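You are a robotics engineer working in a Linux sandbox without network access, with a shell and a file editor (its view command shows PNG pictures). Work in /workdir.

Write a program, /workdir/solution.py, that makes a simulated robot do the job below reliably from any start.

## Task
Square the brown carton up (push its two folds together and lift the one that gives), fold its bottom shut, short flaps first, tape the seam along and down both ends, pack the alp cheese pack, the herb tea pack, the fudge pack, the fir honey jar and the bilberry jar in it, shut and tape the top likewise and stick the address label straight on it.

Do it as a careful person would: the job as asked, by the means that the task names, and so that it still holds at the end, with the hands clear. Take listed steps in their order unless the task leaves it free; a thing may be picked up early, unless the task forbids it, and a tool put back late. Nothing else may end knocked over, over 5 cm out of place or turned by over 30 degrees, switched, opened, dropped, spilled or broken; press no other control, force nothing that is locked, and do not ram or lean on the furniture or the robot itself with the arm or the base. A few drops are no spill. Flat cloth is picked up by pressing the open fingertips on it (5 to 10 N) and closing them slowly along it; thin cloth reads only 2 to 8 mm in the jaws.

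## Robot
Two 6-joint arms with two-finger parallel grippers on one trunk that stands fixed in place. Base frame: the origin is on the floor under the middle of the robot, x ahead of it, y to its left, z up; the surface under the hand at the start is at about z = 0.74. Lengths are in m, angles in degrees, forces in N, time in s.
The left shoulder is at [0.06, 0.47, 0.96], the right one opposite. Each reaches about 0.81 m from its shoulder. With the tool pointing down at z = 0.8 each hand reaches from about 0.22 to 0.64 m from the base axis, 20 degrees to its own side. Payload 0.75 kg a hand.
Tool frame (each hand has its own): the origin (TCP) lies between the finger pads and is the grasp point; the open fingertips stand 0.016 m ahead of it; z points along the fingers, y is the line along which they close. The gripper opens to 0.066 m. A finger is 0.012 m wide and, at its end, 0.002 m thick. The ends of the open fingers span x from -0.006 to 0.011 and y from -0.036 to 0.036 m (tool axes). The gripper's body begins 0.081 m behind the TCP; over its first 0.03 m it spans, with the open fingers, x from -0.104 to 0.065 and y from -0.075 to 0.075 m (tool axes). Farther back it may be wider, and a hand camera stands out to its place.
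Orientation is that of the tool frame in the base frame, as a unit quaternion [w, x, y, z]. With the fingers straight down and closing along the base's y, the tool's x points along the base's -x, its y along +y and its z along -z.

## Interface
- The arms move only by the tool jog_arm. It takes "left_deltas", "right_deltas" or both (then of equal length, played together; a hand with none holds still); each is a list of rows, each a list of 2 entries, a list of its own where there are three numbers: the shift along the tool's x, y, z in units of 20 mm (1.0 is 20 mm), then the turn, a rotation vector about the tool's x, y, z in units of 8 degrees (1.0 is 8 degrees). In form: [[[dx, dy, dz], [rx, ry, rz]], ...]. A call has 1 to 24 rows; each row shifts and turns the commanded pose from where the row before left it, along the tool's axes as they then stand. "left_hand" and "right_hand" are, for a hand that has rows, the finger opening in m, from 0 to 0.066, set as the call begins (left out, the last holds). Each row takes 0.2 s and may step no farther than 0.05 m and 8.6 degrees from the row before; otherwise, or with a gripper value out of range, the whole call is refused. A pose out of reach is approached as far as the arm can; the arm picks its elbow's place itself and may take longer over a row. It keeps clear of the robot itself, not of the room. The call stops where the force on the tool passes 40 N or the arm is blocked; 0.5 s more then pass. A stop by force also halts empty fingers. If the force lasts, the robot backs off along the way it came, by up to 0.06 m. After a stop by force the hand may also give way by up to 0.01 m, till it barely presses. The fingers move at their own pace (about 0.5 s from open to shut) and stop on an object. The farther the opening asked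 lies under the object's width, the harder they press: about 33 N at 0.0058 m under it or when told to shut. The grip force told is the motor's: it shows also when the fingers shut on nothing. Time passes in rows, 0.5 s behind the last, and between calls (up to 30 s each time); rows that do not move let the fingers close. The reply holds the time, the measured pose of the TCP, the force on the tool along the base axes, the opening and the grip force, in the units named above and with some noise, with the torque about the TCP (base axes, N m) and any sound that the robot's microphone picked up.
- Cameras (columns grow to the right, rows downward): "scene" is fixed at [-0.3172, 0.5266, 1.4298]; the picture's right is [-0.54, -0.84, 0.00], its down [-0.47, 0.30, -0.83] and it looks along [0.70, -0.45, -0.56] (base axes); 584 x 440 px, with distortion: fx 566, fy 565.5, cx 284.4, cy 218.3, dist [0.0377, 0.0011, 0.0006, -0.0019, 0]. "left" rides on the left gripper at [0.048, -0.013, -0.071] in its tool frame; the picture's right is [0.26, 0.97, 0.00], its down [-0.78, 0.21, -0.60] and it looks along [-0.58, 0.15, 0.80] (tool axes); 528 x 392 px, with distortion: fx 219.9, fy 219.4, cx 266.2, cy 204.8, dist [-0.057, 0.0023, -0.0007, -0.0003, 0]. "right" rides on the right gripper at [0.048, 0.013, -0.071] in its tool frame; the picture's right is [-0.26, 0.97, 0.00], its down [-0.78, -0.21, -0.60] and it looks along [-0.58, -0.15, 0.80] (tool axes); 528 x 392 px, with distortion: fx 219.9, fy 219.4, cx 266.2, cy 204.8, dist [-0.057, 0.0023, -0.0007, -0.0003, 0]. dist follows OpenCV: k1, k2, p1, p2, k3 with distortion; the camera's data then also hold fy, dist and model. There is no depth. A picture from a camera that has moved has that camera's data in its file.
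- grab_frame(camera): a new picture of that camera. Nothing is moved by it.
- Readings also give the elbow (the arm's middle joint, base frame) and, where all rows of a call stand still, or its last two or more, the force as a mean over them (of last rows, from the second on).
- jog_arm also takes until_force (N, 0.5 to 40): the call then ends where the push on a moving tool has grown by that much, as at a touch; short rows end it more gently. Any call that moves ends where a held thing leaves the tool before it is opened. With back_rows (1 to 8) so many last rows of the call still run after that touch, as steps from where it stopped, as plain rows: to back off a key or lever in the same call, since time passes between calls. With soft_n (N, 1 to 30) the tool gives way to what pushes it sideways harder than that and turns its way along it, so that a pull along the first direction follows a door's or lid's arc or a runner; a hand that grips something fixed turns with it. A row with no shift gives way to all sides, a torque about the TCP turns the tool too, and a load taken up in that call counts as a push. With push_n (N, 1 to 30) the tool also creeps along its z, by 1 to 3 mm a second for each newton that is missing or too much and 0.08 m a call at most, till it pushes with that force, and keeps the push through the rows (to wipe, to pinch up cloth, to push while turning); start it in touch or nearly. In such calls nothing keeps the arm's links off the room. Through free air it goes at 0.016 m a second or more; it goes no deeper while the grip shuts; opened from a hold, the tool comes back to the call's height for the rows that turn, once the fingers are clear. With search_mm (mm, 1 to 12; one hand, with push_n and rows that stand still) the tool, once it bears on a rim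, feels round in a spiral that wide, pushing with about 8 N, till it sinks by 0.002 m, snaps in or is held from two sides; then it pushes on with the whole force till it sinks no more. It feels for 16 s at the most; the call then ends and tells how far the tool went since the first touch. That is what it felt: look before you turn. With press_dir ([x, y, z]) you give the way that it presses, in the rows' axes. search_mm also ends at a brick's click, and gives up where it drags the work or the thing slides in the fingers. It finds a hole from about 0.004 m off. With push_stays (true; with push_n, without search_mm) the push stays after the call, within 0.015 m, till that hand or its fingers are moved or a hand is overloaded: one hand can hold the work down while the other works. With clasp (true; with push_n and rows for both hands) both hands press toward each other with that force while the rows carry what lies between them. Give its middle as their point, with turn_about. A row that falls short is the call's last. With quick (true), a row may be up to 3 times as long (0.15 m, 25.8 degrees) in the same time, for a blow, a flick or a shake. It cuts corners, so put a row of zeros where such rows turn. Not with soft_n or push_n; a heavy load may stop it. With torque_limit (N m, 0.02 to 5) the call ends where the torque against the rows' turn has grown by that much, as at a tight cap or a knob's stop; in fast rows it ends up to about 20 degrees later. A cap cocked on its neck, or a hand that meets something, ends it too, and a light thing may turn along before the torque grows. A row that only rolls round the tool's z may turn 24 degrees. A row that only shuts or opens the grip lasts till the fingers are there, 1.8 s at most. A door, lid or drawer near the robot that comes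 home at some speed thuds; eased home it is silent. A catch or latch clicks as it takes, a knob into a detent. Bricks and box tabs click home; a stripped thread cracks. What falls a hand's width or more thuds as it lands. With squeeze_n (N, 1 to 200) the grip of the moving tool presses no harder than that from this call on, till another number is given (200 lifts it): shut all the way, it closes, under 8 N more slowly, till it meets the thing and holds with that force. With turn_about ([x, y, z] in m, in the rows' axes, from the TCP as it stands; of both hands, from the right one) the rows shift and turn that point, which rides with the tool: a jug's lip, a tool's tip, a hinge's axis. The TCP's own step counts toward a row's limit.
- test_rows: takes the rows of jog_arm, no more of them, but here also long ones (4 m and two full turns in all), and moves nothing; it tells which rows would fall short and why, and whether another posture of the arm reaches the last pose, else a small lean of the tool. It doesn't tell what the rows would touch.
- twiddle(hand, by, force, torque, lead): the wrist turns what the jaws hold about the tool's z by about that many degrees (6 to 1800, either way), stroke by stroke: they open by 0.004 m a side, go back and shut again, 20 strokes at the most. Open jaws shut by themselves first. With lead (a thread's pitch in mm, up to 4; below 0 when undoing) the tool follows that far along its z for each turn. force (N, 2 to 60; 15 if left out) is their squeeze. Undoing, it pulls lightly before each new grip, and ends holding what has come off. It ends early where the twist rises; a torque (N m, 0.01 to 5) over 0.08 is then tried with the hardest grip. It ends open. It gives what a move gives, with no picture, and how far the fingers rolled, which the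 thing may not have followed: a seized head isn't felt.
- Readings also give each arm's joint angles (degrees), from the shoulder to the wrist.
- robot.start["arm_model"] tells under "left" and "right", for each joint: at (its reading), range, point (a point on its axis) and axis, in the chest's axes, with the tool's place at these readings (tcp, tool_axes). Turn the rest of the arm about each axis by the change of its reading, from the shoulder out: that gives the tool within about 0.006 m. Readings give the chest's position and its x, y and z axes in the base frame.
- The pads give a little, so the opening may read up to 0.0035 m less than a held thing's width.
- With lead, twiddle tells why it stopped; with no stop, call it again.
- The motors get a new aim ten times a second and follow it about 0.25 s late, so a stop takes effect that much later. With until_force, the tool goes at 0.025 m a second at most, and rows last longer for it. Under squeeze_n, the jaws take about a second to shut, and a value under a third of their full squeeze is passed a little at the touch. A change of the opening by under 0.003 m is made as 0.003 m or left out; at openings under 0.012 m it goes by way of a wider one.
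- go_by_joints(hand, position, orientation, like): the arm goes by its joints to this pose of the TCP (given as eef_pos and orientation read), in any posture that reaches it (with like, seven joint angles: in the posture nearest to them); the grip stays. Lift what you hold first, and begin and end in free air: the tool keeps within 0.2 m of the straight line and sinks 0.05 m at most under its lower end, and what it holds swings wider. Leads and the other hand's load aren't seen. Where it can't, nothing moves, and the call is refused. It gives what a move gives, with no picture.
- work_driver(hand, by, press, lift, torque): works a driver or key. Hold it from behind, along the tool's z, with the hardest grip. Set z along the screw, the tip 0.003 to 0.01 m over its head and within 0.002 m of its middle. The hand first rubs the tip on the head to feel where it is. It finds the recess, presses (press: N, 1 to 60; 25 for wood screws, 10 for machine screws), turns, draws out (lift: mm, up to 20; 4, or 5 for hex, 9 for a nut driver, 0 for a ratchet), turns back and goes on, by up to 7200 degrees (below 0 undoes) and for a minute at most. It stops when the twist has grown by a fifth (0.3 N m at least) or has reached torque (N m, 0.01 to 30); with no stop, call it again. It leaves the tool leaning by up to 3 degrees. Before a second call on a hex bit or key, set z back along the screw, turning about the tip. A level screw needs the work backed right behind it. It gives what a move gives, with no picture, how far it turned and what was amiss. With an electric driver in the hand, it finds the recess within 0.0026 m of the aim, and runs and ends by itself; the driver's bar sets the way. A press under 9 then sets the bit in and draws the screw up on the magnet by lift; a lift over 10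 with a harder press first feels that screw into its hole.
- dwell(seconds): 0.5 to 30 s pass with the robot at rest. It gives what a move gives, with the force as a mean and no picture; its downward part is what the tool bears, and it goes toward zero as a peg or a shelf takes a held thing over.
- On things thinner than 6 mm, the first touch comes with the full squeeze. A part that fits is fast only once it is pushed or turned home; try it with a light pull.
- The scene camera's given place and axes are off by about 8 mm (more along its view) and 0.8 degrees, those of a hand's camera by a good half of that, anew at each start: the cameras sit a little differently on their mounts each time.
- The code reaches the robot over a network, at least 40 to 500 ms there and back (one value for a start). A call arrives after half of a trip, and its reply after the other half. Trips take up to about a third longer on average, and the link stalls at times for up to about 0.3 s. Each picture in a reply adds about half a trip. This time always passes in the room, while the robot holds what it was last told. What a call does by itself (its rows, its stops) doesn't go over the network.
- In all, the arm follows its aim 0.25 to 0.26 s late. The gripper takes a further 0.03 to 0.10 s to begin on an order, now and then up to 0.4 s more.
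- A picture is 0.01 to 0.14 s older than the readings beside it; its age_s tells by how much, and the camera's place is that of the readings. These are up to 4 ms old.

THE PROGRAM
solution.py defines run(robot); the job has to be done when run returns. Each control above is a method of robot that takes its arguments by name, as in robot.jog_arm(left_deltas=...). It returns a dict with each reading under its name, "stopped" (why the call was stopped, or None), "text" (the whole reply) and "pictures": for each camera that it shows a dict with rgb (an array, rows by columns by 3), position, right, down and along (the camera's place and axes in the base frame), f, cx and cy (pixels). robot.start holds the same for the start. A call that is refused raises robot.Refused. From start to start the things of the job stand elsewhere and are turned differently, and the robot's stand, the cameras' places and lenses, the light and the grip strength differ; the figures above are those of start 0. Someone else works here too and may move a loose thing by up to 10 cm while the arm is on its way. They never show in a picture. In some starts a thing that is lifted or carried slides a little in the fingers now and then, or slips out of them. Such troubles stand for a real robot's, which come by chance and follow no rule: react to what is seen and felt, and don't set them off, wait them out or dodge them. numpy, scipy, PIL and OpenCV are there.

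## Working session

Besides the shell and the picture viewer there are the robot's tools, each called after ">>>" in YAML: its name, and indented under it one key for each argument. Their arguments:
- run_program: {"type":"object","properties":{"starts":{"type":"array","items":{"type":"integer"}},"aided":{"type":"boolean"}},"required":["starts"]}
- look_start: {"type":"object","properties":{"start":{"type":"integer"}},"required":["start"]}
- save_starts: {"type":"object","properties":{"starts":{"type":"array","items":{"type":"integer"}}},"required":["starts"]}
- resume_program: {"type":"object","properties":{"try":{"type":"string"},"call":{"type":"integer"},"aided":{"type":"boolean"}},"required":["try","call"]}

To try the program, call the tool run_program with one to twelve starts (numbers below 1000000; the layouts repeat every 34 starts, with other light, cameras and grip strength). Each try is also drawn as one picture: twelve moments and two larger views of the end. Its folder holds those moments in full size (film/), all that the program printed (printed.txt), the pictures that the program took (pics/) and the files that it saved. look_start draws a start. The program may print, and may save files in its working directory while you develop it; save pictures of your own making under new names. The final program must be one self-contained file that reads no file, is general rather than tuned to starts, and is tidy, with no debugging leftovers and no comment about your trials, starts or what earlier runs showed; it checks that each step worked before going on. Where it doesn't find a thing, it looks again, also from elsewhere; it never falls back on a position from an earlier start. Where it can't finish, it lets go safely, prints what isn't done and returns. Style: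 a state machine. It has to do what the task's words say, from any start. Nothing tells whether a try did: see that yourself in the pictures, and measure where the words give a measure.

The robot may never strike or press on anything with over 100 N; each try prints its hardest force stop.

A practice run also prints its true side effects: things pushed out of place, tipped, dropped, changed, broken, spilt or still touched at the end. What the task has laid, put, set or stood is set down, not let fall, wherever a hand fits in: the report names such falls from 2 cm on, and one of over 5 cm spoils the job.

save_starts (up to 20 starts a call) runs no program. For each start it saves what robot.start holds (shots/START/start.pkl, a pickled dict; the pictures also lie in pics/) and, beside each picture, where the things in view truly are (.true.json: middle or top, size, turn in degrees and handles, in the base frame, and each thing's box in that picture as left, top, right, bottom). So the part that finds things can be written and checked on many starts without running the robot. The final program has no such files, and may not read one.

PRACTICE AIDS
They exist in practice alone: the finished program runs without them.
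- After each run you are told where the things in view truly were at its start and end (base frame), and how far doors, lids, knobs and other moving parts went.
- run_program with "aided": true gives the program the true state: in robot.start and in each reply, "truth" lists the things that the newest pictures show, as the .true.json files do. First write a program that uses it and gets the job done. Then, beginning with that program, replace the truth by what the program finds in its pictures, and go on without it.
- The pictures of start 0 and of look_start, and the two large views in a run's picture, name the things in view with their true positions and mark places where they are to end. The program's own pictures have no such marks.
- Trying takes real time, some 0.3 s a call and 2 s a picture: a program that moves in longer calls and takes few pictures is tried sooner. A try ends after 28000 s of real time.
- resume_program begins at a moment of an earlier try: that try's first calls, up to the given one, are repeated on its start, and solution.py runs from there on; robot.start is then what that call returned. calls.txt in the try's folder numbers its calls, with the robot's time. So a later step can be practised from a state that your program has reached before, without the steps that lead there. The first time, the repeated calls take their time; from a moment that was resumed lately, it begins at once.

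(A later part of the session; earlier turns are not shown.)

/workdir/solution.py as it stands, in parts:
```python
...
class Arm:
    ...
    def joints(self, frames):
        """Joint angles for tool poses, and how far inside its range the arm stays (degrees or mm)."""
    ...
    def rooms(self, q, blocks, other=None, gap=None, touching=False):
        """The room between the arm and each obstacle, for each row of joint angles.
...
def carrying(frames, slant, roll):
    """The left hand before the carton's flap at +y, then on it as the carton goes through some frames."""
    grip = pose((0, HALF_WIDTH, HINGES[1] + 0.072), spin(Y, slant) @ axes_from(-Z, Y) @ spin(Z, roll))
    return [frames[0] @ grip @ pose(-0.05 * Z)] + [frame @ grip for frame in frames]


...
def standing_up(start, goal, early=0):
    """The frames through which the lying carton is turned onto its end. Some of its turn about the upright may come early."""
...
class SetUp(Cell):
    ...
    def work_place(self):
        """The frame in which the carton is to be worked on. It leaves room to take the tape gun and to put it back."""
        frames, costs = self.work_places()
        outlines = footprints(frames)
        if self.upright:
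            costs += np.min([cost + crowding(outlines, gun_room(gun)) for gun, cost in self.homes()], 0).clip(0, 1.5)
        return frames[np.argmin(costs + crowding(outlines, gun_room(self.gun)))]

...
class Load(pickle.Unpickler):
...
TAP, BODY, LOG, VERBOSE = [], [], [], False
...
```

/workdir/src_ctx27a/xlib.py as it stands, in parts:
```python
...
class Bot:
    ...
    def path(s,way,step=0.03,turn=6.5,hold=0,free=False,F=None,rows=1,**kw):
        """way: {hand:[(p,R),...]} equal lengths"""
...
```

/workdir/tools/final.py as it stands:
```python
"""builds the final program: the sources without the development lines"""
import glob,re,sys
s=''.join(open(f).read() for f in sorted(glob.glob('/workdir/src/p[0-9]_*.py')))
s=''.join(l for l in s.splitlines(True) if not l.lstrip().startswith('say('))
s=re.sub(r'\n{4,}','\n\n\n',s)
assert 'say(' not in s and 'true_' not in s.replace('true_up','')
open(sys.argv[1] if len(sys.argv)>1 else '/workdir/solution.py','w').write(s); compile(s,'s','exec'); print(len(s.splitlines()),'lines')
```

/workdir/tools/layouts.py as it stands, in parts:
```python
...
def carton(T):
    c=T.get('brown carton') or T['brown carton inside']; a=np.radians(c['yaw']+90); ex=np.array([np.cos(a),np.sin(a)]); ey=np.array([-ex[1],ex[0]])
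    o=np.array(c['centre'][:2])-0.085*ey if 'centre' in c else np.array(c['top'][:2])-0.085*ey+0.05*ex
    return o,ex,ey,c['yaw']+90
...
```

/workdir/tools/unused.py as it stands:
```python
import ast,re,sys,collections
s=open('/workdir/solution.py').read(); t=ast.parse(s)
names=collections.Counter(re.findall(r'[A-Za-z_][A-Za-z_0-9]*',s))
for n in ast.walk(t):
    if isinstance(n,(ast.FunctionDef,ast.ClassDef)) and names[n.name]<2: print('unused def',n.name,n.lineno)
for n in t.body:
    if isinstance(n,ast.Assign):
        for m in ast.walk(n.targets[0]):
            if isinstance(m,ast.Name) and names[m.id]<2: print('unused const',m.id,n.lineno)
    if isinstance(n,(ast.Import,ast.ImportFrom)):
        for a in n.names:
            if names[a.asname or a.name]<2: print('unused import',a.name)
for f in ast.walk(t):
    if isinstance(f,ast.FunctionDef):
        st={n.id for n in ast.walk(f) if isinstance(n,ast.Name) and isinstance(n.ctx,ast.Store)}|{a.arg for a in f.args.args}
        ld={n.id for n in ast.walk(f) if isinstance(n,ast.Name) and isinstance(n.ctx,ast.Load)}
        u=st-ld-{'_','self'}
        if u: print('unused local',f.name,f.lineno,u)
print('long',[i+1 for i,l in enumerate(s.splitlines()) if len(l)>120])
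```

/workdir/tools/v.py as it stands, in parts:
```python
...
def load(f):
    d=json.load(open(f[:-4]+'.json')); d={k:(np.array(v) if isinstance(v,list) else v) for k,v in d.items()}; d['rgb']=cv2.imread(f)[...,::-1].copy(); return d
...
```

```bash
cd /workdir; grep -l "fold the long flaps: the arm stopped" runs/{09,10,11}*/printed.txt; for f in $(grep -l "fold the long flaps: the arm stopped" runs/{09[6-9],10*,110}_*/printed.txt); do echo == $f; grep -B6 -A5 "fold the long flaps: the arm stopped" $f | cut -c1-210; done; sed -n '/def push_flaps/,/def sweep/p' src/p6_shut.py
```

```text
runs/095_start112/printed.txt
runs/105_start180/printed.txt
runs/105_start182/printed.txt
runs/111_start220/printed.txt
== runs/105_start180/printed.txt
[699 1094s] held [0.361 -0.016 0.797] az 154 up 1.00 bB90 bT81 bW92 fB90 fT-45 lT107 rB90 rT104 rW88 [array([-3., 3., -8]), array([1., -0., 0])]
[706 1104s] box [0.369 -0.021 0.798] az 153 sh 92 [86 45 91 -46] sup 0.91 | true [0.361 -0.016 0.797] az 154 up 1.00 bB90 bT42 bW92 fB90 fT-45 lT84 lW88 rT89 rW88
[706 1104s] flaps [86.327 47 90.822 -46 ]
[706 1104s] box [0.368 -0.021 0.798] az 153 sh 92 [86 45 91 -46] sup 0.90 | true [0.361 -0.016 0.797] az 154 up 1.00 bB90 bT42 bW92 fB90 fT-45 lT84 lW88 rT89 rW88
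[706 1104s] dict_values([(0, 0.35, 0.5, 270), (0, 0.35, -0.25, 90)]) 0.63
[710 1112s] confirm carton [-0 0.002] 0.69 328
While trying to fold the long flaps: the arm stopped: stopped in row 19 (right hand): the force on the tool passed its limit at 40 N (the readings are from after the stop); the commanded pose is now the measure
[713 1122s] TROUBLE [('fold_long_flaps', 2133), ('push_long_flaps', 2120), ('push_flaps', 2052)]
[717 1128s] bring_back
[721 1134s] box [0.363 -0.041 0.798] az 160 sh 92 [88 44 91 -37] sup 0.84 | true [0.355 -0.035 0.797] az 161 up 1.00 bB90 bT42 bW92 fT-10 lT84 rB90 rT89 rW88
[721 1134s] fold_long_flaps
[725 1140s] box [0.364 -0.041 0.798] az 161 sh 92 [86 43 91 -35] sup 0.82 | true [0.355 -0.035 0.797] az 161 up 1.00 bT42 bW92 fB90 fT-10 lT84 lW88 rB90 rT89 rW88
== runs/105_start182/printed.txt
[654 1084s] held [0.351 -0.059 0.797] az 149 up 1.00 bB90 bT82 bW92 fB90 fT-43 lT102 rB90 rT98 rW88 [array([-1., 2., -1]), array([-2., -1., 2])]
[661 1093s] box [0.354 -0.06 0.798] az 148 sh 92 [84 42 90 -42] sup 0.85 | true [0.351 -0.058 0.797] az 149 up 1.00 bB90 bT41 bW92 fB90 fT-43 lT84 lW88 rT89 rW88
[661 1093s] flaps [83.813 44 90.36 -43 ]
[661 1093s] box [0.354 -0.06 0.798] az 148 sh 92 [84 42 90 -42] sup 0.85 | true [0.351 -0.058 0.797] az 149 up 1.00 bB90 bT41 bW92 fB90 fT-43 lT84 lW88 rT89 rW88
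[661 1093s] dict_values([(0, 0.35, 0.5, 270), (0, 0.35, -0.25, 90)]) 0.71
[665 1102s] confirm carton [0 0] 0.71 402
While trying to fold the long flaps: the arm stopped: stopped in row 17 (right hand): the force on the tool passed its limit at 40 N (the readings are from after the stop); the commanded pose is now the measure
[668 1112s] TROUBLE [('fold_long_flaps', 2133), ('push_long_flaps', 2120), ('push_flaps', 2052)]
[672 1118s] bring_back
[676 1121s] box [0.353 -0.073 0.798] az 151 sh 92 [84 42 91 -40] sup 0.67 | true [0.351 -0.072 0.797] az 151 up 1.00 bT41 bW92 fT-6 lT84 lW88 rB90 rT89 rW88
[676 1121s] box [0.353 -0.073 0.798] az 151 sh 92 [84 42 91 -40] sup 0.68 | true [0.351 -0.072 0.797] az 151 up 1.00 bT41 bW92 fT-6 lT84 lW88 rB90 rT89 rW88
[676 1121s] box [0.353 -0.073 0.798] az 151 sh 92 [84 42 91 -40] sup 0.67 | true [0.351 -0.072 0.797] az 151 up 1.00 bT41 bW92 fT-6 lT84 lW88 rB90 rT89 rW88
    def push_flaps(self, pushes, force, hold, chosen=None):
        """Pushes two facing flaps at once, so that the pushes cancel, and holds them while their creases set.

        pushes holds the flap and its stages for each hand.
        """
        body = self.body

        def away(arm, stage):
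            flap, stages = pushes[arm]
            return push_side(stages) * self.carton.normal(flap, stages[stage][0])

        chosen = chosen or self.choose_pair(*(self.ways_to_push(arm, *pushes[arm]) for arm in self.arms), (0, 0),
                                            lambda left, right: 25 * abs(left[0] - right[0]))
        ways = {arm: self.finger_way(arm, *pushes[arm], *option) for arm, option in chosen.items()}
        self.approach({arm: way.pop(0) for arm, way in ways.items()}, dict.fromkeys(ways, 0), dict.fromkeys(ways, 0.04 * Z),
                      self.confirm_carton)
        try:
            body.move({arm: way[:-2] for arm, way in ways.items()}, step=0.01, rest=0)
            body.move({arm: way[-2:] for arm, way in ways.items()}, step=0.01, rest=hold,
                      push={arm: -force * away(arm, -1) for arm in ways})
        except Trouble:
            reached = min(np.linalg.norm((way - arm.where)[:, :3, 3], axis=1).argmin() for arm, way in ways.items())
            body.move({arm: way[reached::-1] for arm, way in ways.items()}, step=0.008, push=dict.fromkeys(ways, 0 * Z))
            raise
        say('held', true_box(), [((a.where - a.target)[:3, 3] * 1000).round() for a in self.arms])
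        body.move({arm: way[-2:3:-1] for arm, way in ways.items()}, step=0.015, rest=0, push=dict.fromkeys(ways, 0 * Z))
        body.move({arm: shifted(arm.target, 0.05 * Z + 0.01 * away(arm, 4)) for arm in ways})

    def finger_way(self, arm, flap, stages, along, out, aside, roll):
        """The shut hand clear of a flap's edge, then behind the flap at each stage. It leans outward and toward its shoulder."""
        carton, side = self.carton, push_side(stages)
        outward, crease = carton.outward(flap), carton.outward(flap + 1)
        crease = crease * np.sign(crease @ (arm.shoulder - carton.frame[:3, 3]))

        def axes(angle):
            lean = out * np.interp(angle, (90, 140), (1, 0.6)) * outward + aside * np.interp(angle, (20, 95), (1, flap % 2)) * crease
            return axes_from(-Z - lean, carton.outward(roll / 90))

        hands = [fingertip_on(carton.on_flap(flap, angle, radius, along), side * carton.normal(flap, angle), axes(angle))
                 for angle, radius in stages]
        first = stages[0][0]
        return [shifted(hands[0], 0.015 * side * carton.normal(flap, first) + 0.022 * max(-side * sin(first), 0) * outward), *hands]

    def push_short_flaps(self, deepest):
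        stages = [(angle, np.interp(angle, (-20, 10, 90, 115), (0.075, 0.06, 0.06, 0.042)))
                  for angle in np.linspace(min(self.carton.upper[::2]) - 6, deepest, 10)]
        self.push_flaps({self.left: (0, stages), self.right: (2, stages)}, 2, 22)
        self.carton.upper[::2], self.carton.shear = 0.56 * deepest, 90
        self.measure_flaps(0, 2)

    def fold_short_flaps(self):
        """Folds them in far past level, since they spring back by two fifths. The goods limit that at the top."""
        self.measure_flaps(0, 2)
        for deepest, enough in ((137, SHORT_LOW), (141, SHORT_LOW)) if self.upright else ((155, 90), (158, 100), (158, SHORT_DOWN)):
            if min(self.carton.upper[::2]) < enough:
                self.push_short_flaps(deepest)
        if min(self.carton.upper[::2]) < SHORT_LOW:
            raise Trouble("the short flaps don't stay down")

    def tuck(self):
        """Holds both short flaps down with the open left hand while the right one brings a long flap over them."""
        body, left, right = self.body, self.left, self.right
        frame, stages = self.carton.frame, long_stages(self.carton.upper[1], 84)

        def way(*option):
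            return [shifted(frame @ wedge(*option), up * Z) for up in [0.07] + [0] * (len(stages) + 1)]

        blocks = self.blocks(carton=False) + [replace(self.carton, upper=self.carton.upper - 15).panel_blocks[k] for k in (0, 3, 7)]
        blocks += [replace(self.carton, upper=np.full(4, angle)).panel_blocks[5] for angle in (30, 50, 70)]
        wedges = self.ranked(left, way, itertools.product((-0.033, -0.024), (-0.1, 0.05, 0.2, 0.35), ROLLS), blocks, gap=OPEN)
        chosen = self.choose_pair(wedges, self.ways_to_push(right, 1, stages), (OPEN, 0))
        self.approach({left: way(*chosen[left])[1]}, {left: OPEN}, {left: 0.07 * Z}, self.confirm_carton, 0.008)
        body.stay(left, rows=2, push={left: -3 * Z})
        self.carton.upper[::2] = 95
        self.push_flaps({right: (1, stages)}, 2, 10, {right: chosen[right]})
        body.move({left: shifted(left.target, 0.08 * Z)}, step=0.012, push={left: 0 * Z})
        self.carton.upper[:3] = 87, 48, 87
        self.measure_flaps(1, 3)
        if self.carton.upper[1] < LONG_OVER:
            raise Trouble("the long flap does not stay over the short ones", then="fold_short_flaps")

    def push_long_flaps(self):
        """Folds both at once. Where one is ahead, the empty carton would give way, so that hand only backs its wall."""
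        least, flaps = min(self.carton.upper[1::2]), {self.left: 3, self.right: 1}
        folded = [flap for flap in (1, 3) if self.upright or self.carton.upper[flap] < least + 12]
        self.push_flaps({arm: (flap, long_stages(self.carton.upper[flap], 91) if flap in folded else [(0, -0.012)] * 10)
                         for arm, flap in flaps.items()}, 7 if len(folded) == 2 else 2, 12)
        self.carton.upper[folded] = SPRUNG

    def fold_long_flaps(self):
        self.measure_flaps(1, 3)
        if max(self.carton.upper[1::2]) < LONG_OVER:
            if self.upright:
                self.tuck()
            elif self.attempt:
                self.push_short_flaps(158)
        for _ in range(3):
            if min(self.carton.upper[1::2]) < LONG_DOWN:
                self.push_long_flaps()
                self.measure_flaps(1, 3)
            if max(self.carton.upper[1::2]) < LONG_OVER:
                break
        if min(self.carton.upper[1::2]) < LONG_DOWN:
            raise Trouble("the long flaps don't stay down")
        self.carton.upper[::2] = 89

    def hold_gun(self, held):
        """Notes how the tape gun sits in the right hand, or that it has left it."""
        self.held = held
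        self.right.hold(*() if held is None else (held, GUN_BALLS, GUN_WEIGHT, 96))
        self.right.push_point = FINGERTIP * Z if held is None else carry(held, ROLLER)

    def lose_gun(self):
        """Notes that the tape gun has slipped out of the hand, to be sought below it."""
        frame = self.right.where @ self.held
        self.gun.place, self.gun.slipped = vec(*frame[:2, 3], azimuth(frame[:3, 0])), True
        self.loose.append(self.gun)
        self.hold_gun(None)

    def gun_arc(self):
        """The hand's way up from the lying tape gun, round its nose while that still rests on the table."""
        arc = [shifted(gun_grip(self.gun.place), ahead * heading(self.gun.place[2]) + up * Z)
               for ahead, up in ((0, 0), (0.003, 0.03), (0.02, 0.09), (0.05, 0.15), (0.05, 0.25))]
        return arc[:2] + [self.right.leaned_in(hand, min(hand[2, 3] - TABLE, 0.18)) for hand in arc[2:]]

    def fetch_gun(self):
        """Lifts the tape gun in a light grip, so that it swings nose down, and then grips it hard."""
        if self.held is None:
            self.find_gun()
            if not self.in_reach(self.gun):
                self.shift_gun(self.gun_place()[0])
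            self.take_gun(180)
            self.loose.remove(self.gun)
            self.hold_gun(gun_in_hand())
            self.body.move({self.right: self.gun_arc()[1:-1]}, step=0.015, rest=0, squeeze_n=14)
        self.body.move({self.right: self.gun_arc()[-1]}, step=0.015, rest=5)
        self.body.move({self.right: gun_turns()}, step=0.02, rest=0, squeeze_n=200)

    def return_gun(self):
        if self.held is None:
            return
        if self.upright:
            foot = footprints([self.carton.frame])
            homes = [(cost + crowding(foot, gun_room(gun))[0], gun.place) for gun, cost in self.homes() if self.in_reach(gun)]
            self.gun.place = min(homes + [(1.5, self.gun.place)], key=lambda home: home[0])[1]
        right, arc = self.right, self.gun_arc()
        self.travel({right: gun_turns()[-1]})
        self.body.move({right: [gun_turns()[0], arc[-1]]}, step=0.02, rest=0)
        self.body.move({right: arc[-2::-1]}, step=0.01, rest=3)
        self.hold_gun(None)
        self.loose.append(self.gun)
        self.leave_gun()

    def check_tape(self):
        """Looks at the seam and at both ends. Tape that is missing or broken is laid afresh."""
        views = self.inspect(0.02, (1, 6, 1, 6), SHUT)
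        frame = self.carton.frame
        for arm, flap in (self.left, 0), (self.right, 2):
            outward = self.carton.outward(flap)
            views += self.look(frame[:3, 3] + END * outward + 0.035 * Z, 0.21,
                               {arm: azimuth(outward) - vec(48, 35, 20, 0)}, elevations=(28, 38))[:1]
        for name, (points, normal) in TAPE_COURSE.items():
            contrast = np.fmax.reduce([stripe_contrast(view, frame, points, normal) for view in views])
            say(name, (contrast * 100).round())
            if np.mean(contrast < 0.06) > 0.1:
                raise Trouble(f"there is not enough tape on the {name}", then="place_for_taping")
        return "peel_label" if self.upright else None

    def roller(self, along, up, tilt):
        """The right hand's pose for a stage of the roller."""
        aside = self.swerve - wrist_flex(tilt)
        return self.carton.frame @ shifted(roller_at(along, up, tilt), aside * Y) @ np.linalg.inv(self.held)

    def sight_gun(self):
        """Sees the tape gun and the carton together, so that the roller comes down right on the seam."""
        point, seam = carry(self.carton.frame, (-0.14, 0, 0.08)), azimuth(self.carton.frame[:3, 0])
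        views = self.look(point, 0.3, {self.left: seam - vec(90, 75, 60)}, elevations=(40, 50, 60))
        views += self.look(point, 0.3, {self.left: seam - vec(20, 0, -15)}, elevations=(40, 50, 60))[:1]
        self.find_carton(views, 0.006, 3, 1, (1, 4, 1, 4), SHUT if self.attempt else ())

        def held(values):
            return nudge(values[3:]) @ gun_in_hand(values[0], (values[1], 0, values[2]))

        fits = [fit(views, lambda values: placed(self.right.where @ held(values), GUN), "anything",
                    np.r_[GUN_DROOP + more, np.zeros(8)], (6, 0.012, 0.006, 0.002, 0.002, 0.002, 1, 1, 1), 0.03,
                    hiders=self.hiders(self.gun), creases=True) for more in (0, -9, 9, 18)]
        result = max(fits, key=lambda found: found.support)
        say('gun', result.values, round(result.support, 2), result.marks, true_gun(self))
        if result.support < 0.5:
            raise Trouble("the tape gun does not show in the hand", then="return_gun" if self.attempt else None)
        self.hold_gun(held(result.values))

    def sweep(self, stages):
```

```bash
cd /workdir; grep -v -E "(jog_arm|grab_frame)$" runs/111_start220/calls.txt | head; python3 - <<'E'
import glob,json,os
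fs=sorted(glob.glob('/workdir/runs/111_start220/pics/*_scene.json'),key=lambda f:int(os.path.basename(f).split('_')[0]))
print([os.path.basename(f)[:3] for f in fs]); print(json.load(open(fs[30])).keys())
E
awk '$2>470 && $2<660' runs/111_start220/calls.txt | awk '{printf "%s:%d%s ", $1,$2,substr($4,1,1)}'
```

```text
['000', '010', '023', '037', '049', '053', '058', '074', '082', '090', '098', '102', '106', '118', '122', '157', '171', '175', '186', '190', '195', '208', '212', '217', '231', '236', '248', '252', '263', '267', '271', '286', '291', '302', '307', '312', '323', '328', '339', '343', '346', '350', '360', '363', '417', '421', '424', '427', '431', '435', '450', '454', '461', '476', '480', '492', '504', '507', '511', '518', '524', '535', '539', '546', '551', '562', '569', '576', '583']
dict_keys(['position', 'right', 'down', 'along', 'f', 'cx', 'cy', 'fy', 'dist', 'model', 'age_s'])
230:470g 231:470g 232:473j 233:474g 234:474g 235:475g 236:481j 237:481g 238:482g 239:483g 240:485j 241:486j 242:488j 243:492j 244:493j 245:496j 246:498j 247:500j 248:501j 249:503j 250:508j 251:509g 252:509g 253:510g 254:517j 255:522j 256:523g 257:523g 258:524g 259:526j 260:527j 261:529j 262:532j 263:536j 264:538j 265:540j 266:543j 267:543g 268:544g 269:545g 270:551j 271:553j 272:554g 273:554g 274:555g 275:563j 276:565j 277:566g 278:566g 279:567g 280:568j 281:571j 282:574j 283:579j 284:581j 285:583j 286:587j 287:591j 288:592g 289:592g 290:593g 291:601j 292:604j 293:605g 294:605g 295:606g 296:607j 297:609j 298:611j 299:614j 300:618j 301:620j 302:622j 303:625j 304:625g 305:626g 306:626g 307:629j 308:630g 309:631g 310:631g 311:635j 312:636g 313:636g 314:639j 315:640g 316:640g 317:641g 318:644j 319:646j 320:650j 321:653j 322:658j 
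```

```bash
cd /workdir; python3 - <<'E'
import cv2,numpy as np
ims=[]
for n in ('267','271','286','291','302','307','312','323','328','339'):
    im=cv2.imread(f'/workdir/runs/111_start220/pics/{n}_scene.png')[90:310,140:390]; cv2.putText(im,n,(4,16),0,0.55,(0,255,255),2); ims.append(im)
cv2.imwrite('/workdir/tmp/m.png',np.vstack([np.hstack(ims[:5]),np.hstack(ims[5:])]))
E
sed -n '/^def long_stages/,/^class Shut/p' src/p6_shut.py | head -30; sed -n '/def ways_to_push/,/def push_flaps/p' src/p6_shut.py; sed -n 1,22p src/p6_shut.py
```

```text
def long_stages(first, last):
    return [(angle, np.interp(angle, (-40, 0), (0.075, 0.055))) for angle in np.linspace(first - 4, last, 10)]


def push_side(stages):
    """1 where a flap is pushed from outside, -1 where it is pushed from inside."""
    return 1 if stages[-1][0] >= stages[0][0] else -1


def flap_dislike(along, out, aside, roll):
    return 4 * abs(along) + 0.5 * np.hypot(out, aside) + 0.3 * (roll % 90 > 0)


def wedge(across, aside, roll):
    """The open hand in the carton's frame, one fingertip on the far short flap, the other finger's back on the near one."""
    axes = axes_from(-Z - 0.58 * X + aside * Y, X - 0.58 * Z)
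    return at_tip(vec(-0.051, across, HINGES[0] - 0.005) + OPEN / 2 * axes[:, 1], axes @ spin(Z, roll))


def gun_turns():
    """The poses in which the tape gun is turned before it is tilted. Tipped past upright, it would swing in the jaws."""
    return [pose((0.42, -0.33, 1.06), gun_grip((0, 0, yaw))[:3, :3]) for yaw in (-60, -118)]


def stripe_contrast(view, frame, points, normal):
    """How much the hue differs from that on either side, at points on a face of the carton. NaN where they don't show."""
    across = vec(-0.042, -0.011, 0.011, 0.042) + vec(-0.008, 0, 0.008)[:, None]
    spots = carry(frame, points[:, None, None] + across[..., None] * Y)
    pixels, tones = view.pixels(within(view.frame(), spots)), view.tones()
    hues = np.stack([view.sample(tones[..., k], pixels) for k in (0, 1)], -1)
    def ways_to_push(self, arm, flap, stages):
        """The ranked ways for a hand to push a flap through stages: its angles, each with the radius that is pushed."""
        def way(*option):
            start, *hands = self.finger_way(arm, flap, stages, *option)
            return [shifted(start, 0.04 * Z), *hands, shifted(hands[4], 0.05 * Z)]

        others = [block for k, block in enumerate(self.carton.panel_blocks[:8]) if k % 4 != flap]
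        return self.ranked(arm, way, FLAP_OPTIONS, self.blocks(carton=False) + others, flap_dislike, gap=0)

    def push_flaps(self, pushes, force, hold, chosen=None):


# ---------------------------------------------------------------- shutting and taping

FLAP_OPTIONS = list(itertools.product((0, -0.025, 0.025), (-0.1, 0.1, 0.35, 0.65), (-0.25, 0, 0.25, 0.5, 0.8), range(0, 360, 45)))
SHORT_DOWN = 85             # from this angle on a short flap lets the long ones pass over it
SHORT_LOW = 62              # from this one on it can be held down for them
LONG_OVER = 35              # from this angle on a long flap keeps the short ones down
LONG_DOWN = 45              # from this angle on the open hand comes down on both long flaps
SPRUNG = 52                 # where the long flaps spring back to
TOP_SWERVE = 0.008          # how far the roller is thrown aside as the push turns from the end to the top
SHUT = vec(89, SPRUNG, 89, SPRUNG), np.full(4, 90.0)        # the flaps before and after they are taped
TAPE_COURSE = {"far end": (np.linspace(vec(-END, 0, TOP - 0.016), vec(-END, 0, TOP - 0.036), 4), -X),
               "seam": (np.linspace(vec(-0.108, 0, TOP), vec(0.108, 0, TOP), 19), Z),
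               "near end": (np.linspace(vec(END, 0, TOP - 0.016), vec(END, 0, TOP - 0.036), 4), X)}


def fingertip_on(point, normal, axes):
    """The pose in which the shut fingertips just touch a board whose middle plane passes through a point."""
    return at_tip(point + (BOARD / 2 + np.abs(normal @ axes[:, :2]) @ (0.006, 0.002)) * normal, axes)
```

View /workdir/tmp/m.png

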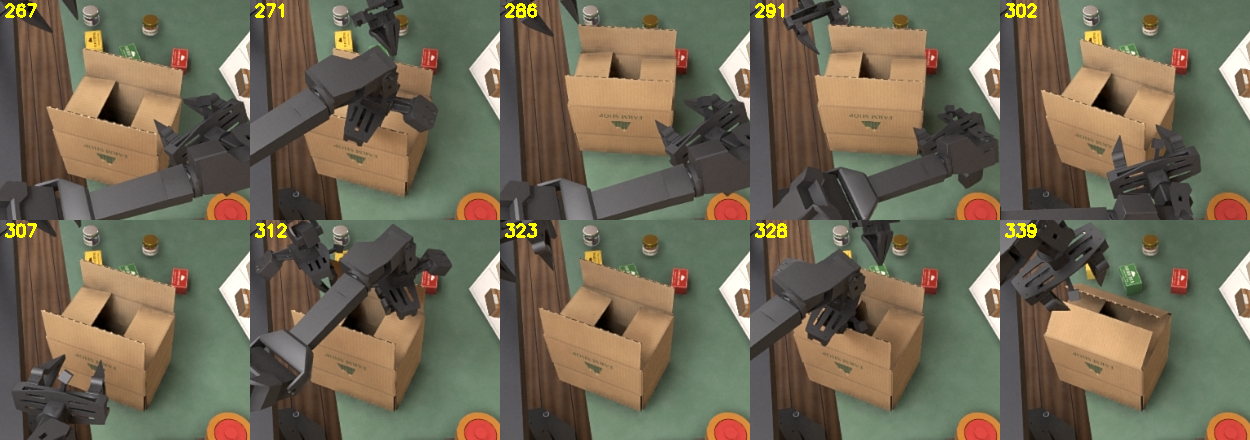

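```bash
cd /workdir; grep -n "FLAP_GRIPS =" src/*.py; cat > tmp/own.py <<'E'
import glob,pickle,re,types,sys
exec(open('/workdir/solution.py').read())
TAP[:]=[types.SimpleNamespace(n=0,Refused=Exception)]
for f in sorted(glob.glob('/workdir/runs/09[6-9]*/printed.txt')+glob.glob('/workdir/runs/1[01]*/printed.txt')):
    t=open(f).read(); d=f[:-12]
    for m in re.finditer(r'\[(\d+) \d+s\] stand_up\n\[\d+ \d+s\] carry (\d) \[(-?\d+), (-?\d+)\]\n(.*)',t):
        try: job=Load(open(f'{d}/snap_{m[1]}.pkl','rb')).load()
        except Exception as e: continue
        L=job.left
        try: goal=job.work_place()
        except Exception as e: continue
        poses=np.array(carrying(standing_up(job.carton.frame,goal,(0,10,20)[int(m[2])]),int(m[3]),int(m[4])))
        q=L.joints(poses)[0]; a=L.rooms(q,[],None,0.04,True)[0]; b=L.rooms(q-L.offsets,[],None,0.04,True)[0]
        if min(a.min(),b.min())<0.022: print(d[14:],m[2],m[3],m[4],(a[:3]*1000).round(),(b[:3]*1000).round(),'REACH' in m[5])
E
python3 tmp/own.py
```

```text
src/p5_setup.py:11:FLAP_GRIPS = list(itertools.product(range(-60, 61, 6), ROLLS))
098_start135 0 -36 0 [ 16.  44. 118.] [ 11.  40. 112.] False
098_start136 0 -42 0 [ 14.  49. 118.] [  5.  39. 109.] False
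098_start137 0 -36 0 [ 19.  49. 124.] [ 14.  47. 121.] False
098_start140 0 -48 0 [ 12.  40. 113.] [ 12.  36. 115.] False
098_start141 0 -30 0 [ 18.  49. 122.] [ 15.  45. 120.] False
098_start142 0 -36 0 [ 13.  42. 118.] [ 17.  48. 120.] False
098_start144 0 -30 0 [  7.  14. 107.] [  4.   9. 105.] True
098_start144 0 -48 0 [  8.  28. 108.] [  4.  23. 104.] False
098_start158 0 -36 0 [ 14.  40. 117.] [ 17.  43. 119.] False
098_start163 0 -36 0 [ 13.  40. 116.] [ 13.  38. 117.] False
099_start138 0 -36 0 [ 17.  48. 121.] [ 19.  50. 122.] False
101_start171 0 -36 0 [ 18.  49. 122.] [ 13.  42. 118.] False
103_start180 0 -48 0 [ 17.  48. 118.] [ 16.  45. 115.] False
103_start183 0 -48 0 [ 12.  38. 112.] [ 11.  37. 111.] False
103_start185 0 -36 0 [ 16.  49. 120.] [  9.  44. 114.] False
103_start186 0 -48 0 [  9.  35. 113.] [  4.  19. 104.] False
103_start187 0 -48 0 [ 18.  49. 119.] [ 17.  49. 118.] False
103_start188 0 -36 0 [ 10.  35. 114.] [ 15.  44. 117.] False
103_start190 0 -30 0 [ 11.  40. 117.] [ 13.  43. 116.] False
103_start191 0 -36 0 [ 15.  46. 119.] [  9.  33. 114.] False
103_start192 0 -36 0 [ 14.  39. 117.] [ 17.  43. 119.] False
103_start193 0 -48 0 [ 10.  35. 111.] [  6.  32. 107.] False
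105_start180 0 -48 0 [ 19.  49. 119.] [ 17.  47. 116.] False
105_start182 0 -30 0 [  7.   7. 104.] [  4.   4. 100.] False
110_start194 0 -36 0 [ 16.  49. 123.] [ 12.  44. 120.] False
110_start195 0 -42 0 [ 19.  49. 119.] [ 15.  41. 116.] False
110_start196 0 -42 0 [ 17.  49. 119.] [ 11.  37. 114.] False
110_start197 0 -42 0 [ 14.  37. 114.] [ 13.  34. 113.] False
110_start198 0 -24 0 [ 19.  49. 125.] [ 15.  48. 121.] False
110_start200 0 -42 0 [ 16.  42. 116.] [ 20.  47. 118.] False
110_start201 0 -48 0 [ 18.  46. 117.] [ 21.  47. 120.] False
110_start202 0 -36 0 [ 24.  49. 129.] [ 19.  50. 123.] False
110_start203 0 -36 0 [ 13.  40. 116.] [  9.  36. 111.] False
110_start204 0 -48 0 [ 16.  47. 116.] [  7.  39. 108.] False
110_start211 0 -36 0 [ 25.  49. 127.] [ 19.  49. 122.] False
```

```bash
cd /workdir; for l in 16 17 19; do N=2 J=1 timeout 280 python3 tools/dry.py $l 2>&1 | tail -3 | cut -c1-250 & done; wait; python3 tools/final.py; python3 tools/unused.py | grep -v ^long; cp solution.py sol_ctx27b.py; rm -rf src_ctx27b; cp -r src src_ctx27b; diff sol_ctx27a.py solution.py; df -h /workdir | tail -1
```

```text
16 31s aside:fudg mgun1.0/-8 (39,-9,153 c0.1 s0.2 g0.0) (40,-3,154 c0.0 s0.0 g0.0) rgun0.0/-4
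17 41s drag[ 2 -1 -8.] mgun5.0/-8 slide (37,-6,150 c0.0 s0.0 g0.0) (37,-2,156 c0.0 s0.0 g0.0)
19 41s mgun11.3/-32 slide (39,-6,150 c0.0 s1.1 g0.1) slide (39,0,155 c0.2 s1.1 g0.0) rgun1.8/-16
2950 lines
2355,2356c2355,2359
< def gripping(thing, turn, tilt, lean=0):
<     """The hand across a thing, in that thing's frame. It tilts along the thing and leans across it."""
---
> def gripping(thing, turn, tilt, lean=0, twist=0):
>     """The hand across a thing, in that thing's frame. It tilts along the thing, leans across it and twists off its sides.
> 
>     A leaning hand goes lower, as far as the table allows, for its higher finger to get a hold.
>     """
2358c2361,2362
<     return pose(height * Z, spin(Z, turn) @ spin(Y, tilt) @ spin(X, lean) @ DOWN) @ pose(-0.009 * Z)
---
>     height = max(height - 0.024 * abs(sin(lean)), 0.007 + OPEN / 2 * abs(sin(lean)))
>     return pose(height * Z, spin(Z, turn + twist) @ spin(Y, tilt) @ spin(X, lean) @ DOWN) @ pose(-0.009 * Z)
2542a2547,2553
>     def sight_thing(self, thing, hand):
>         """Measures a thing's place once more, from the posture in which it is about to be taken."""
>         self.travel({self.left: hand}, {self.left: OPEN})
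>         seen = replace(thing)
>         if seen.find(self.snap("left"), self.cells_round(thing, 0.02), self.hiders(thing), 0.95):
>             thing.place[:2] += np.clip(seen.place - thing.place, -0.005, 0.005)[:2]
> 
2544c2555
<         """Takes up a thing with the left hand, at the easiest of some slants."""
---
>         """Takes up a thing with the left hand, at the easiest of some slants. One taken askew gets time to turn in the jaws."""
2550,2551c2561,2564
<         self.grasp = gripping(thing, *grip)
<         above, goal = taking(thing, thing.place, self.grasp)
---
>         self.grasp, askew = gripping(thing, *grip[:3]), any(grip[2:])
>         if askew:
>             self.sight_thing(thing, taking(thing, thing.place, gripping(thing, *grip))[0])
>         above, goal = taking(thing, thing.place, gripping(thing, *grip))
2556a2570,2571
>         if askew:
>             body.move({left: shifted(goal, 0.016 * Z)}, step=0.002)
2589,2590c2604,2606
<             self.take(thing, list(itertools.product(range(-42, 43, 6), (0, -8, 8, -16, 16))),
<                       lambda tilt, lean: abs(tilt) / 60 + abs(lean) / 20)
---
>             twists = [0] if thing.is_jar else [0, -12, 12]
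>             self.take(thing, list(itertools.product(range(-42, 43, 6), (0, -8, 8, -16, 16, -22, 22), twists)),
>                       lambda tilt, lean, twist: abs(tilt) / 60 + (lean / 14) ** 2 + abs(twist) / 30)
/dev/vda        252G   13G   69G  16% /
```

>>> run_program:
  starts: [254,224,225,226,227,228,229,230,231,232,233,234]

```text
start 254: the program ran to its end; ended at 1531 s after 780 calls; force stops 0; side effects: none; picture: runs/113_start254/film.png
truly, at the start (base frame, m): brown carton middle [0.432, -0.001, 0.742], turned -81.0 degrees; alp cheese pack middle [0.408, 0.295, 0.761], turned 88.0 degrees; brown carton inside top [0.383, -0.008, 0.828], turned -81.0 degrees; herb tea pack middle [0.509, 0.207, 0.762], turned -87.0 degrees; fudge pack middle [0.621, 0.192, 0.756], turned -109.0 degrees; fir honey jar middle [0.603, 0.349, 0.764], turned -4.0 degrees; bilberry jar middle [0.418, 0.435, 0.764], turned -85.0 degrees; address label middle [0.554, -0.518, 0.815], turned -96.0 degrees; brown carton front bottom flap middle [0.335, -0.016, 0.742], turned to 0.0 degrees (shut 90.0, open 0.0); brown carton left bottom flap middle [0.333, 0.019, 0.749], turned to 0.0 degrees (shut 90.0, open 0.0); brown carton back bottom flap middle [0.361, -0.184, 0.752], turned to 0.0 degrees (shut 90.0, open 0.0); brown carton right bottom flap middle [0.371, -0.218, 0.745], turned to -0.0 degrees (shut 90.0, open 0.0); brown carton left wall middle [0.427, 0.034, 0.749], turned to 2.0 degrees (shut 90.0, open 0.0); brown carton back wall middle [0.459, -0.168, 0.752], turned to 178.0 degrees (shut 90.0, open 0.0); brown carton right wall middle [0.465, -0.203, 0.745], turned to 2.0 degrees (shut 90.0, open 0.0); brown carton left top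 flap middle [0.52, 0.049, 0.749], turned to 0.0 degrees (shut 90.0, open 0.0)
truly, at the end (base frame, m): brown carton middle [0.445, 0.024, 0.797], turned -27.0 degrees; address label middle [0.391, -0.089, 0.855], turned 62.0 degrees; brown carton back wall middle [0.37, -0.133, 0.797], turned to 91.7 degrees (shut 90.0, open 0.0); brown carton back top flap middle [0.39, -0.095, 0.853], turned to 90.2 degrees (shut 90.0, open 0.0); label feeder middle [0.58, -0.521, 0.777], turned -96.0 degrees; brown carton right top flap middle [0.477, -0.092, 0.849], turned to 89.9 degrees (shut 90.0, open 0.0); red tape gun middle [0.603, -0.349, 0.769], turned -6.0 degrees; brown carton right wall middle [0.516, -0.11, 0.797], turned to 88.3 degrees (shut 90.0, open 0.0); brown carton left top flap middle [0.338, -0.018, 0.849], turned to 89.9 degrees (shut 90.0, open 0.0); brown carton back bottom flap middle [0.39, -0.095, 0.742], turned to 90.0 degrees (shut 90.0, open 0.0); brown carton front top flap middle [0.425, -0.015, 0.853], turned to 90.2 degrees (shut 90.0, open 0.0)
truly, parts that move: brown carton front bottom flap turns from 90 (shut) to 0 (open) degrees: 0 at the start, -1.5 to 90.3 on the way, 90 at the end; brown carton left bottom flap turns from 90 (shut) to 0 (open) degrees: 0 at the start, 0 to 139.7 on the way, 89.7 at the end; brown carton back bottom flap turns from 90 (shut) to 0 (open) degrees: 0 at the start, -2.5 to 90.3 on the way, 90 at the end; brown carton right bottom flap turns from 90 (shut) to 0 (open) degrees: -0 at the start, -0 to 143.6 on the way, 89.7 at the end; brown carton left wall turns from 90 (shut) to 0 (open) degrees: 2 at the start, 2 to 135 on the way, 88.3 at the end; brown carton back wall turns from 90 (shut) to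 0 (open) degrees: 178 at the start, 45 to 178 on the way, 91.7 at the end; brown carton right wall turns from 90 (shut) to 0 (open) degrees: 2 at the start, 2 to 135 on the way, 88.3 at the end; brown carton left top flap turns from 90 (shut) to 0 (open) degrees: 0 at the start, -86.1 to 126.1 on the way, 89.9 at the end
While trying to stand it on end: a pose was out of reach.

start 224: the program ran to its end; ended at 1499 s after 736 calls; force stops 0; side effects: none; picture: runs/113_start224/film.png
truly, at the start (base frame, m): alp cheese pack middle [0.271, 0.341, 0.761], turned -90.0 degrees; brown carton inside top [0.417, 0.213, 0.828], turned -101.0 degrees; herb tea pack middle [0.403, 0.4, 0.762], turned -87.0 degrees; fudge pack middle [0.39, 0.507, 0.756], turned -147.0 degrees; fir honey jar middle [0.272, 0.543, 0.764], turned 2.0 degrees; bilberry jar middle [0.531, 0.507, 0.764], turned 172.0 degrees; address label middle [0.416, -0.367, 0.815], turned -81.0 degrees; brown carton back bottom flap middle [0.338, 0.055, 0.752], turned to 0.0 degrees (shut 90.0, open 0.0); brown carton back wall middle [0.435, 0.037, 0.752], turned to 178.0 degrees (shut 90.0, open 0.0); red tape gun middle [0.406, -0.166, 0.769], turned 7.0 degrees; brown carton back top flap middle [0.532, 0.019, 0.752], turned to 0.0 degrees (shut 90.0, open 0.0); brown carton front bottom flap middle [0.369, 0.222, 0.742], turned to 0.0 degrees (shut 90.0, open 0.0); brown carton left bottom flap middle [0.379, 0.256, 0.749], turned to 0.0 degrees (shut 90.0, open 0.0); brown carton left wall middle [0.472, 0.238, 0.749], turned to 2.0 degrees (shut 90.0, open 0.0); brown carton front top flap middle [0.563, 0.186, 0.742], turned to 0.0 degrees (shut 90.0, open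 0.0); brown carton left top flap middle [0.566, 0.221, 0.749], turned to 0.0 degrees (shut 90.0, open 0.0)
truly, at the end (base frame, m): brown carton middle [0.394, 0.124, 0.797], turned -21.0 degrees; address label middle [0.349, 0.004, 0.855], turned 67.0 degrees; label feeder middle [0.442, -0.364, 0.777], turned -80.0 degrees; red tape gun middle [0.409, -0.176, 0.769], turned 3.0 degrees; brown carton front top flap middle [0.378, 0.083, 0.853], turned to 90.1 degrees (shut 90.0, open 0.0); brown carton left top flap middle [0.292, 0.071, 0.849], turned to 89.9 degrees (shut 90.0, open 0.0); brown carton left wall middle [0.251, 0.085, 0.797], turned to 88.1 degrees (shut 90.0, open 0.0); brown carton back wall middle [0.336, -0.04, 0.797], turned to 91.9 degrees (shut 90.0, open 0.0); brown carton back top flap middle [0.352, 0.0, 0.853], turned to 90.2 degrees (shut 90.0, open 0.0); brown carton right top flap middle [0.438, 0.012, 0.849], turned to 89.9 degrees (shut 90.0, open 0.0)
truly, parts that move: brown carton back bottom flap turns from 90 (shut) to 0 (open) degrees: 0 at the start, -2.5 to 90.6 on the way, 90 at the end; brown carton back wall turns from 90 (shut) to 0 (open) degrees: 178 at the start, 45 to 178 on the way, 91.9 at the end; brown carton back top flap turns from 90 (shut) to 0 (open) degrees: 0 at the start, -85.8 to 90.3 on the way, 90.2 at the end; brown carton front bottom flap turns from 90 (shut) to 0 (open) degrees: 0 at the start, -0.7 to 90.6 on the way, 90 at the end; brown carton left bottom flap turns from 90 (shut) to 0 (open) degrees: 0 at the start, 0 to 147.8 on the way, 89.7 at the end; brown carton left wall turns from 90 (shut) to 0 (open) degrees: 2 at the start, 2 to 135 on the way, 88.1 at the end; brown carton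 front top flap turns from 90 (shut) to 0 (open) degrees: 0 at the start, -85.3 to 90.3 on the way, 90.1 at the end; brown carton left top flap turns from 90 (shut) to 0 (open) degrees: 0 at the start, -85.9 to 127 on the way, 89.9 at the end

start 225: the program ran to its end; ended at 1268 s after 711 calls; force stops 0; side effects: none; picture: runs/113_start225/film.png
truly, at the start (base frame, m): brown carton middle [0.369, 0.034, 0.742], turned -83.0 degrees; alp cheese pack middle [0.312, 0.303, 0.761], turned -102.0 degrees; brown carton inside top [0.32, 0.028, 0.828], turned -83.0 degrees; herb tea pack middle [0.435, 0.277, 0.762], turned -81.0 degrees; fudge pack middle [0.556, 0.26, 0.756], turned -19.0 degrees; fir honey jar middle [0.429, 0.395, 0.764], turned 178.0 degrees; bilberry jar middle [0.303, 0.472, 0.764], turned 55.0 degrees; address label middle [0.437, -0.525, 0.815], turned -90.0 degrees; brown carton front bottom flap middle [0.271, 0.022, 0.742], turned to 0.0 degrees (shut 90.0, open 0.0); brown carton back bottom flap middle [0.29, -0.146, 0.752], turned to 0.0 degrees (shut 90.0, open 0.0); brown carton left bottom flap middle [0.271, 0.058, 0.749], turned to 0.0 degrees (shut 90.0, open 0.0); brown carton back wall middle [0.389, -0.135, 0.752], turned to 178.0 degrees (shut 90.0, open 0.0); brown carton left wall middle [0.365, 0.069, 0.749], turned to 2.0 degrees (shut 90.0, open 0.0); brown carton left top flap middle [0.459, 0.08, 0.749], turned to 0.0 degrees (shut 90.0, open 0.0); brown carton front top flap middle [0.467, 0.045, 0.742], turned to 0.0 degrees (shut 90.0, open 0.0); brown carton back top flap middle [0.487, -0.123, 0.752], turned to 0.0 degrees (shut 90.0, open 0.0)
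truly, at the end (base frame, m): brown carton middle [0.388, 0.057, 0.797], turned -27.0 degrees; address label middle [0.333, -0.056, 0.855], turned 62.0 degrees; red tape gun middle [0.416, -0.366, 0.769], turned 2.0 degrees; label feeder middle [0.463, -0.525, 0.777], turned -90.0 degrees; brown carton back wall middle [0.311, -0.099, 0.797], turned to 90.7 degrees (shut 90.0, open 0.0); brown carton back top flap middle [0.331, -0.061, 0.853], turned to 90.2 degrees (shut 90.0, open 0.0); brown carton right top flap middle [0.42, -0.057, 0.849], turned to 90.0 degrees (shut 90.0, open 0.0); brown carton front top flap middle [0.369, 0.018, 0.853], turned to 90.2 degrees (shut 90.0, open 0.0); brown carton right wall middle [0.458, -0.077, 0.797], turned to 89.3 degrees (shut 90.0, open 0.0); brown carton left top flap middle [0.28, 0.015, 0.849], turned to 90.0 degrees (shut 90.0, open 0.0); brown carton left wall middle [0.241, 0.034, 0.797], turned to 89.3 degrees (shut 90.0, open 0.0)
truly, parts that move: brown carton front bottom flap turns from 90 (shut) to 0 (open) degrees: 0 at the start, -0.6 to 90.3 on the way, 90 at the end; brown carton back bottom flap turns from 90 (shut) to 0 (open) degrees: 0 at the start, -2.6 to 90.3 on the way, 90 at the end; brown carton left bottom flap turns from 90 (shut) to 0 (open) degrees: 0 at the start, 0 to 143.2 on the way, 89.7 at the end; brown carton back wall turns from 90 (shut) to 0 (open) degrees: 178 at the start, 45 to 178 on the way, 90.7 at the end; brown carton left wall turns from 90 (shut) to 0 (open) degrees: 2 at the start, 2 to 135 on the way, 89.3 at the end; brown carton left top flap turns from 90 (shut) to 0 (open) degrees: 0 at the start, -86.1 to 127 on the way, 90 at the end; brown carton front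 top flap turns from 90 (shut) to 0 (open) degrees: 0 at the start, -79.5 to 90.3 on the way, 90.2 at the end; brown carton back top flap turns from 90 (shut) to 0 (open) degrees: 0 at the start, -83.1 to 90.3 on the way, 90.2 at the end

start 226: the program ran to its end; ended at 1317 s after 715 calls; force stops 0; side effects: none; picture: runs/113_start226/film.png
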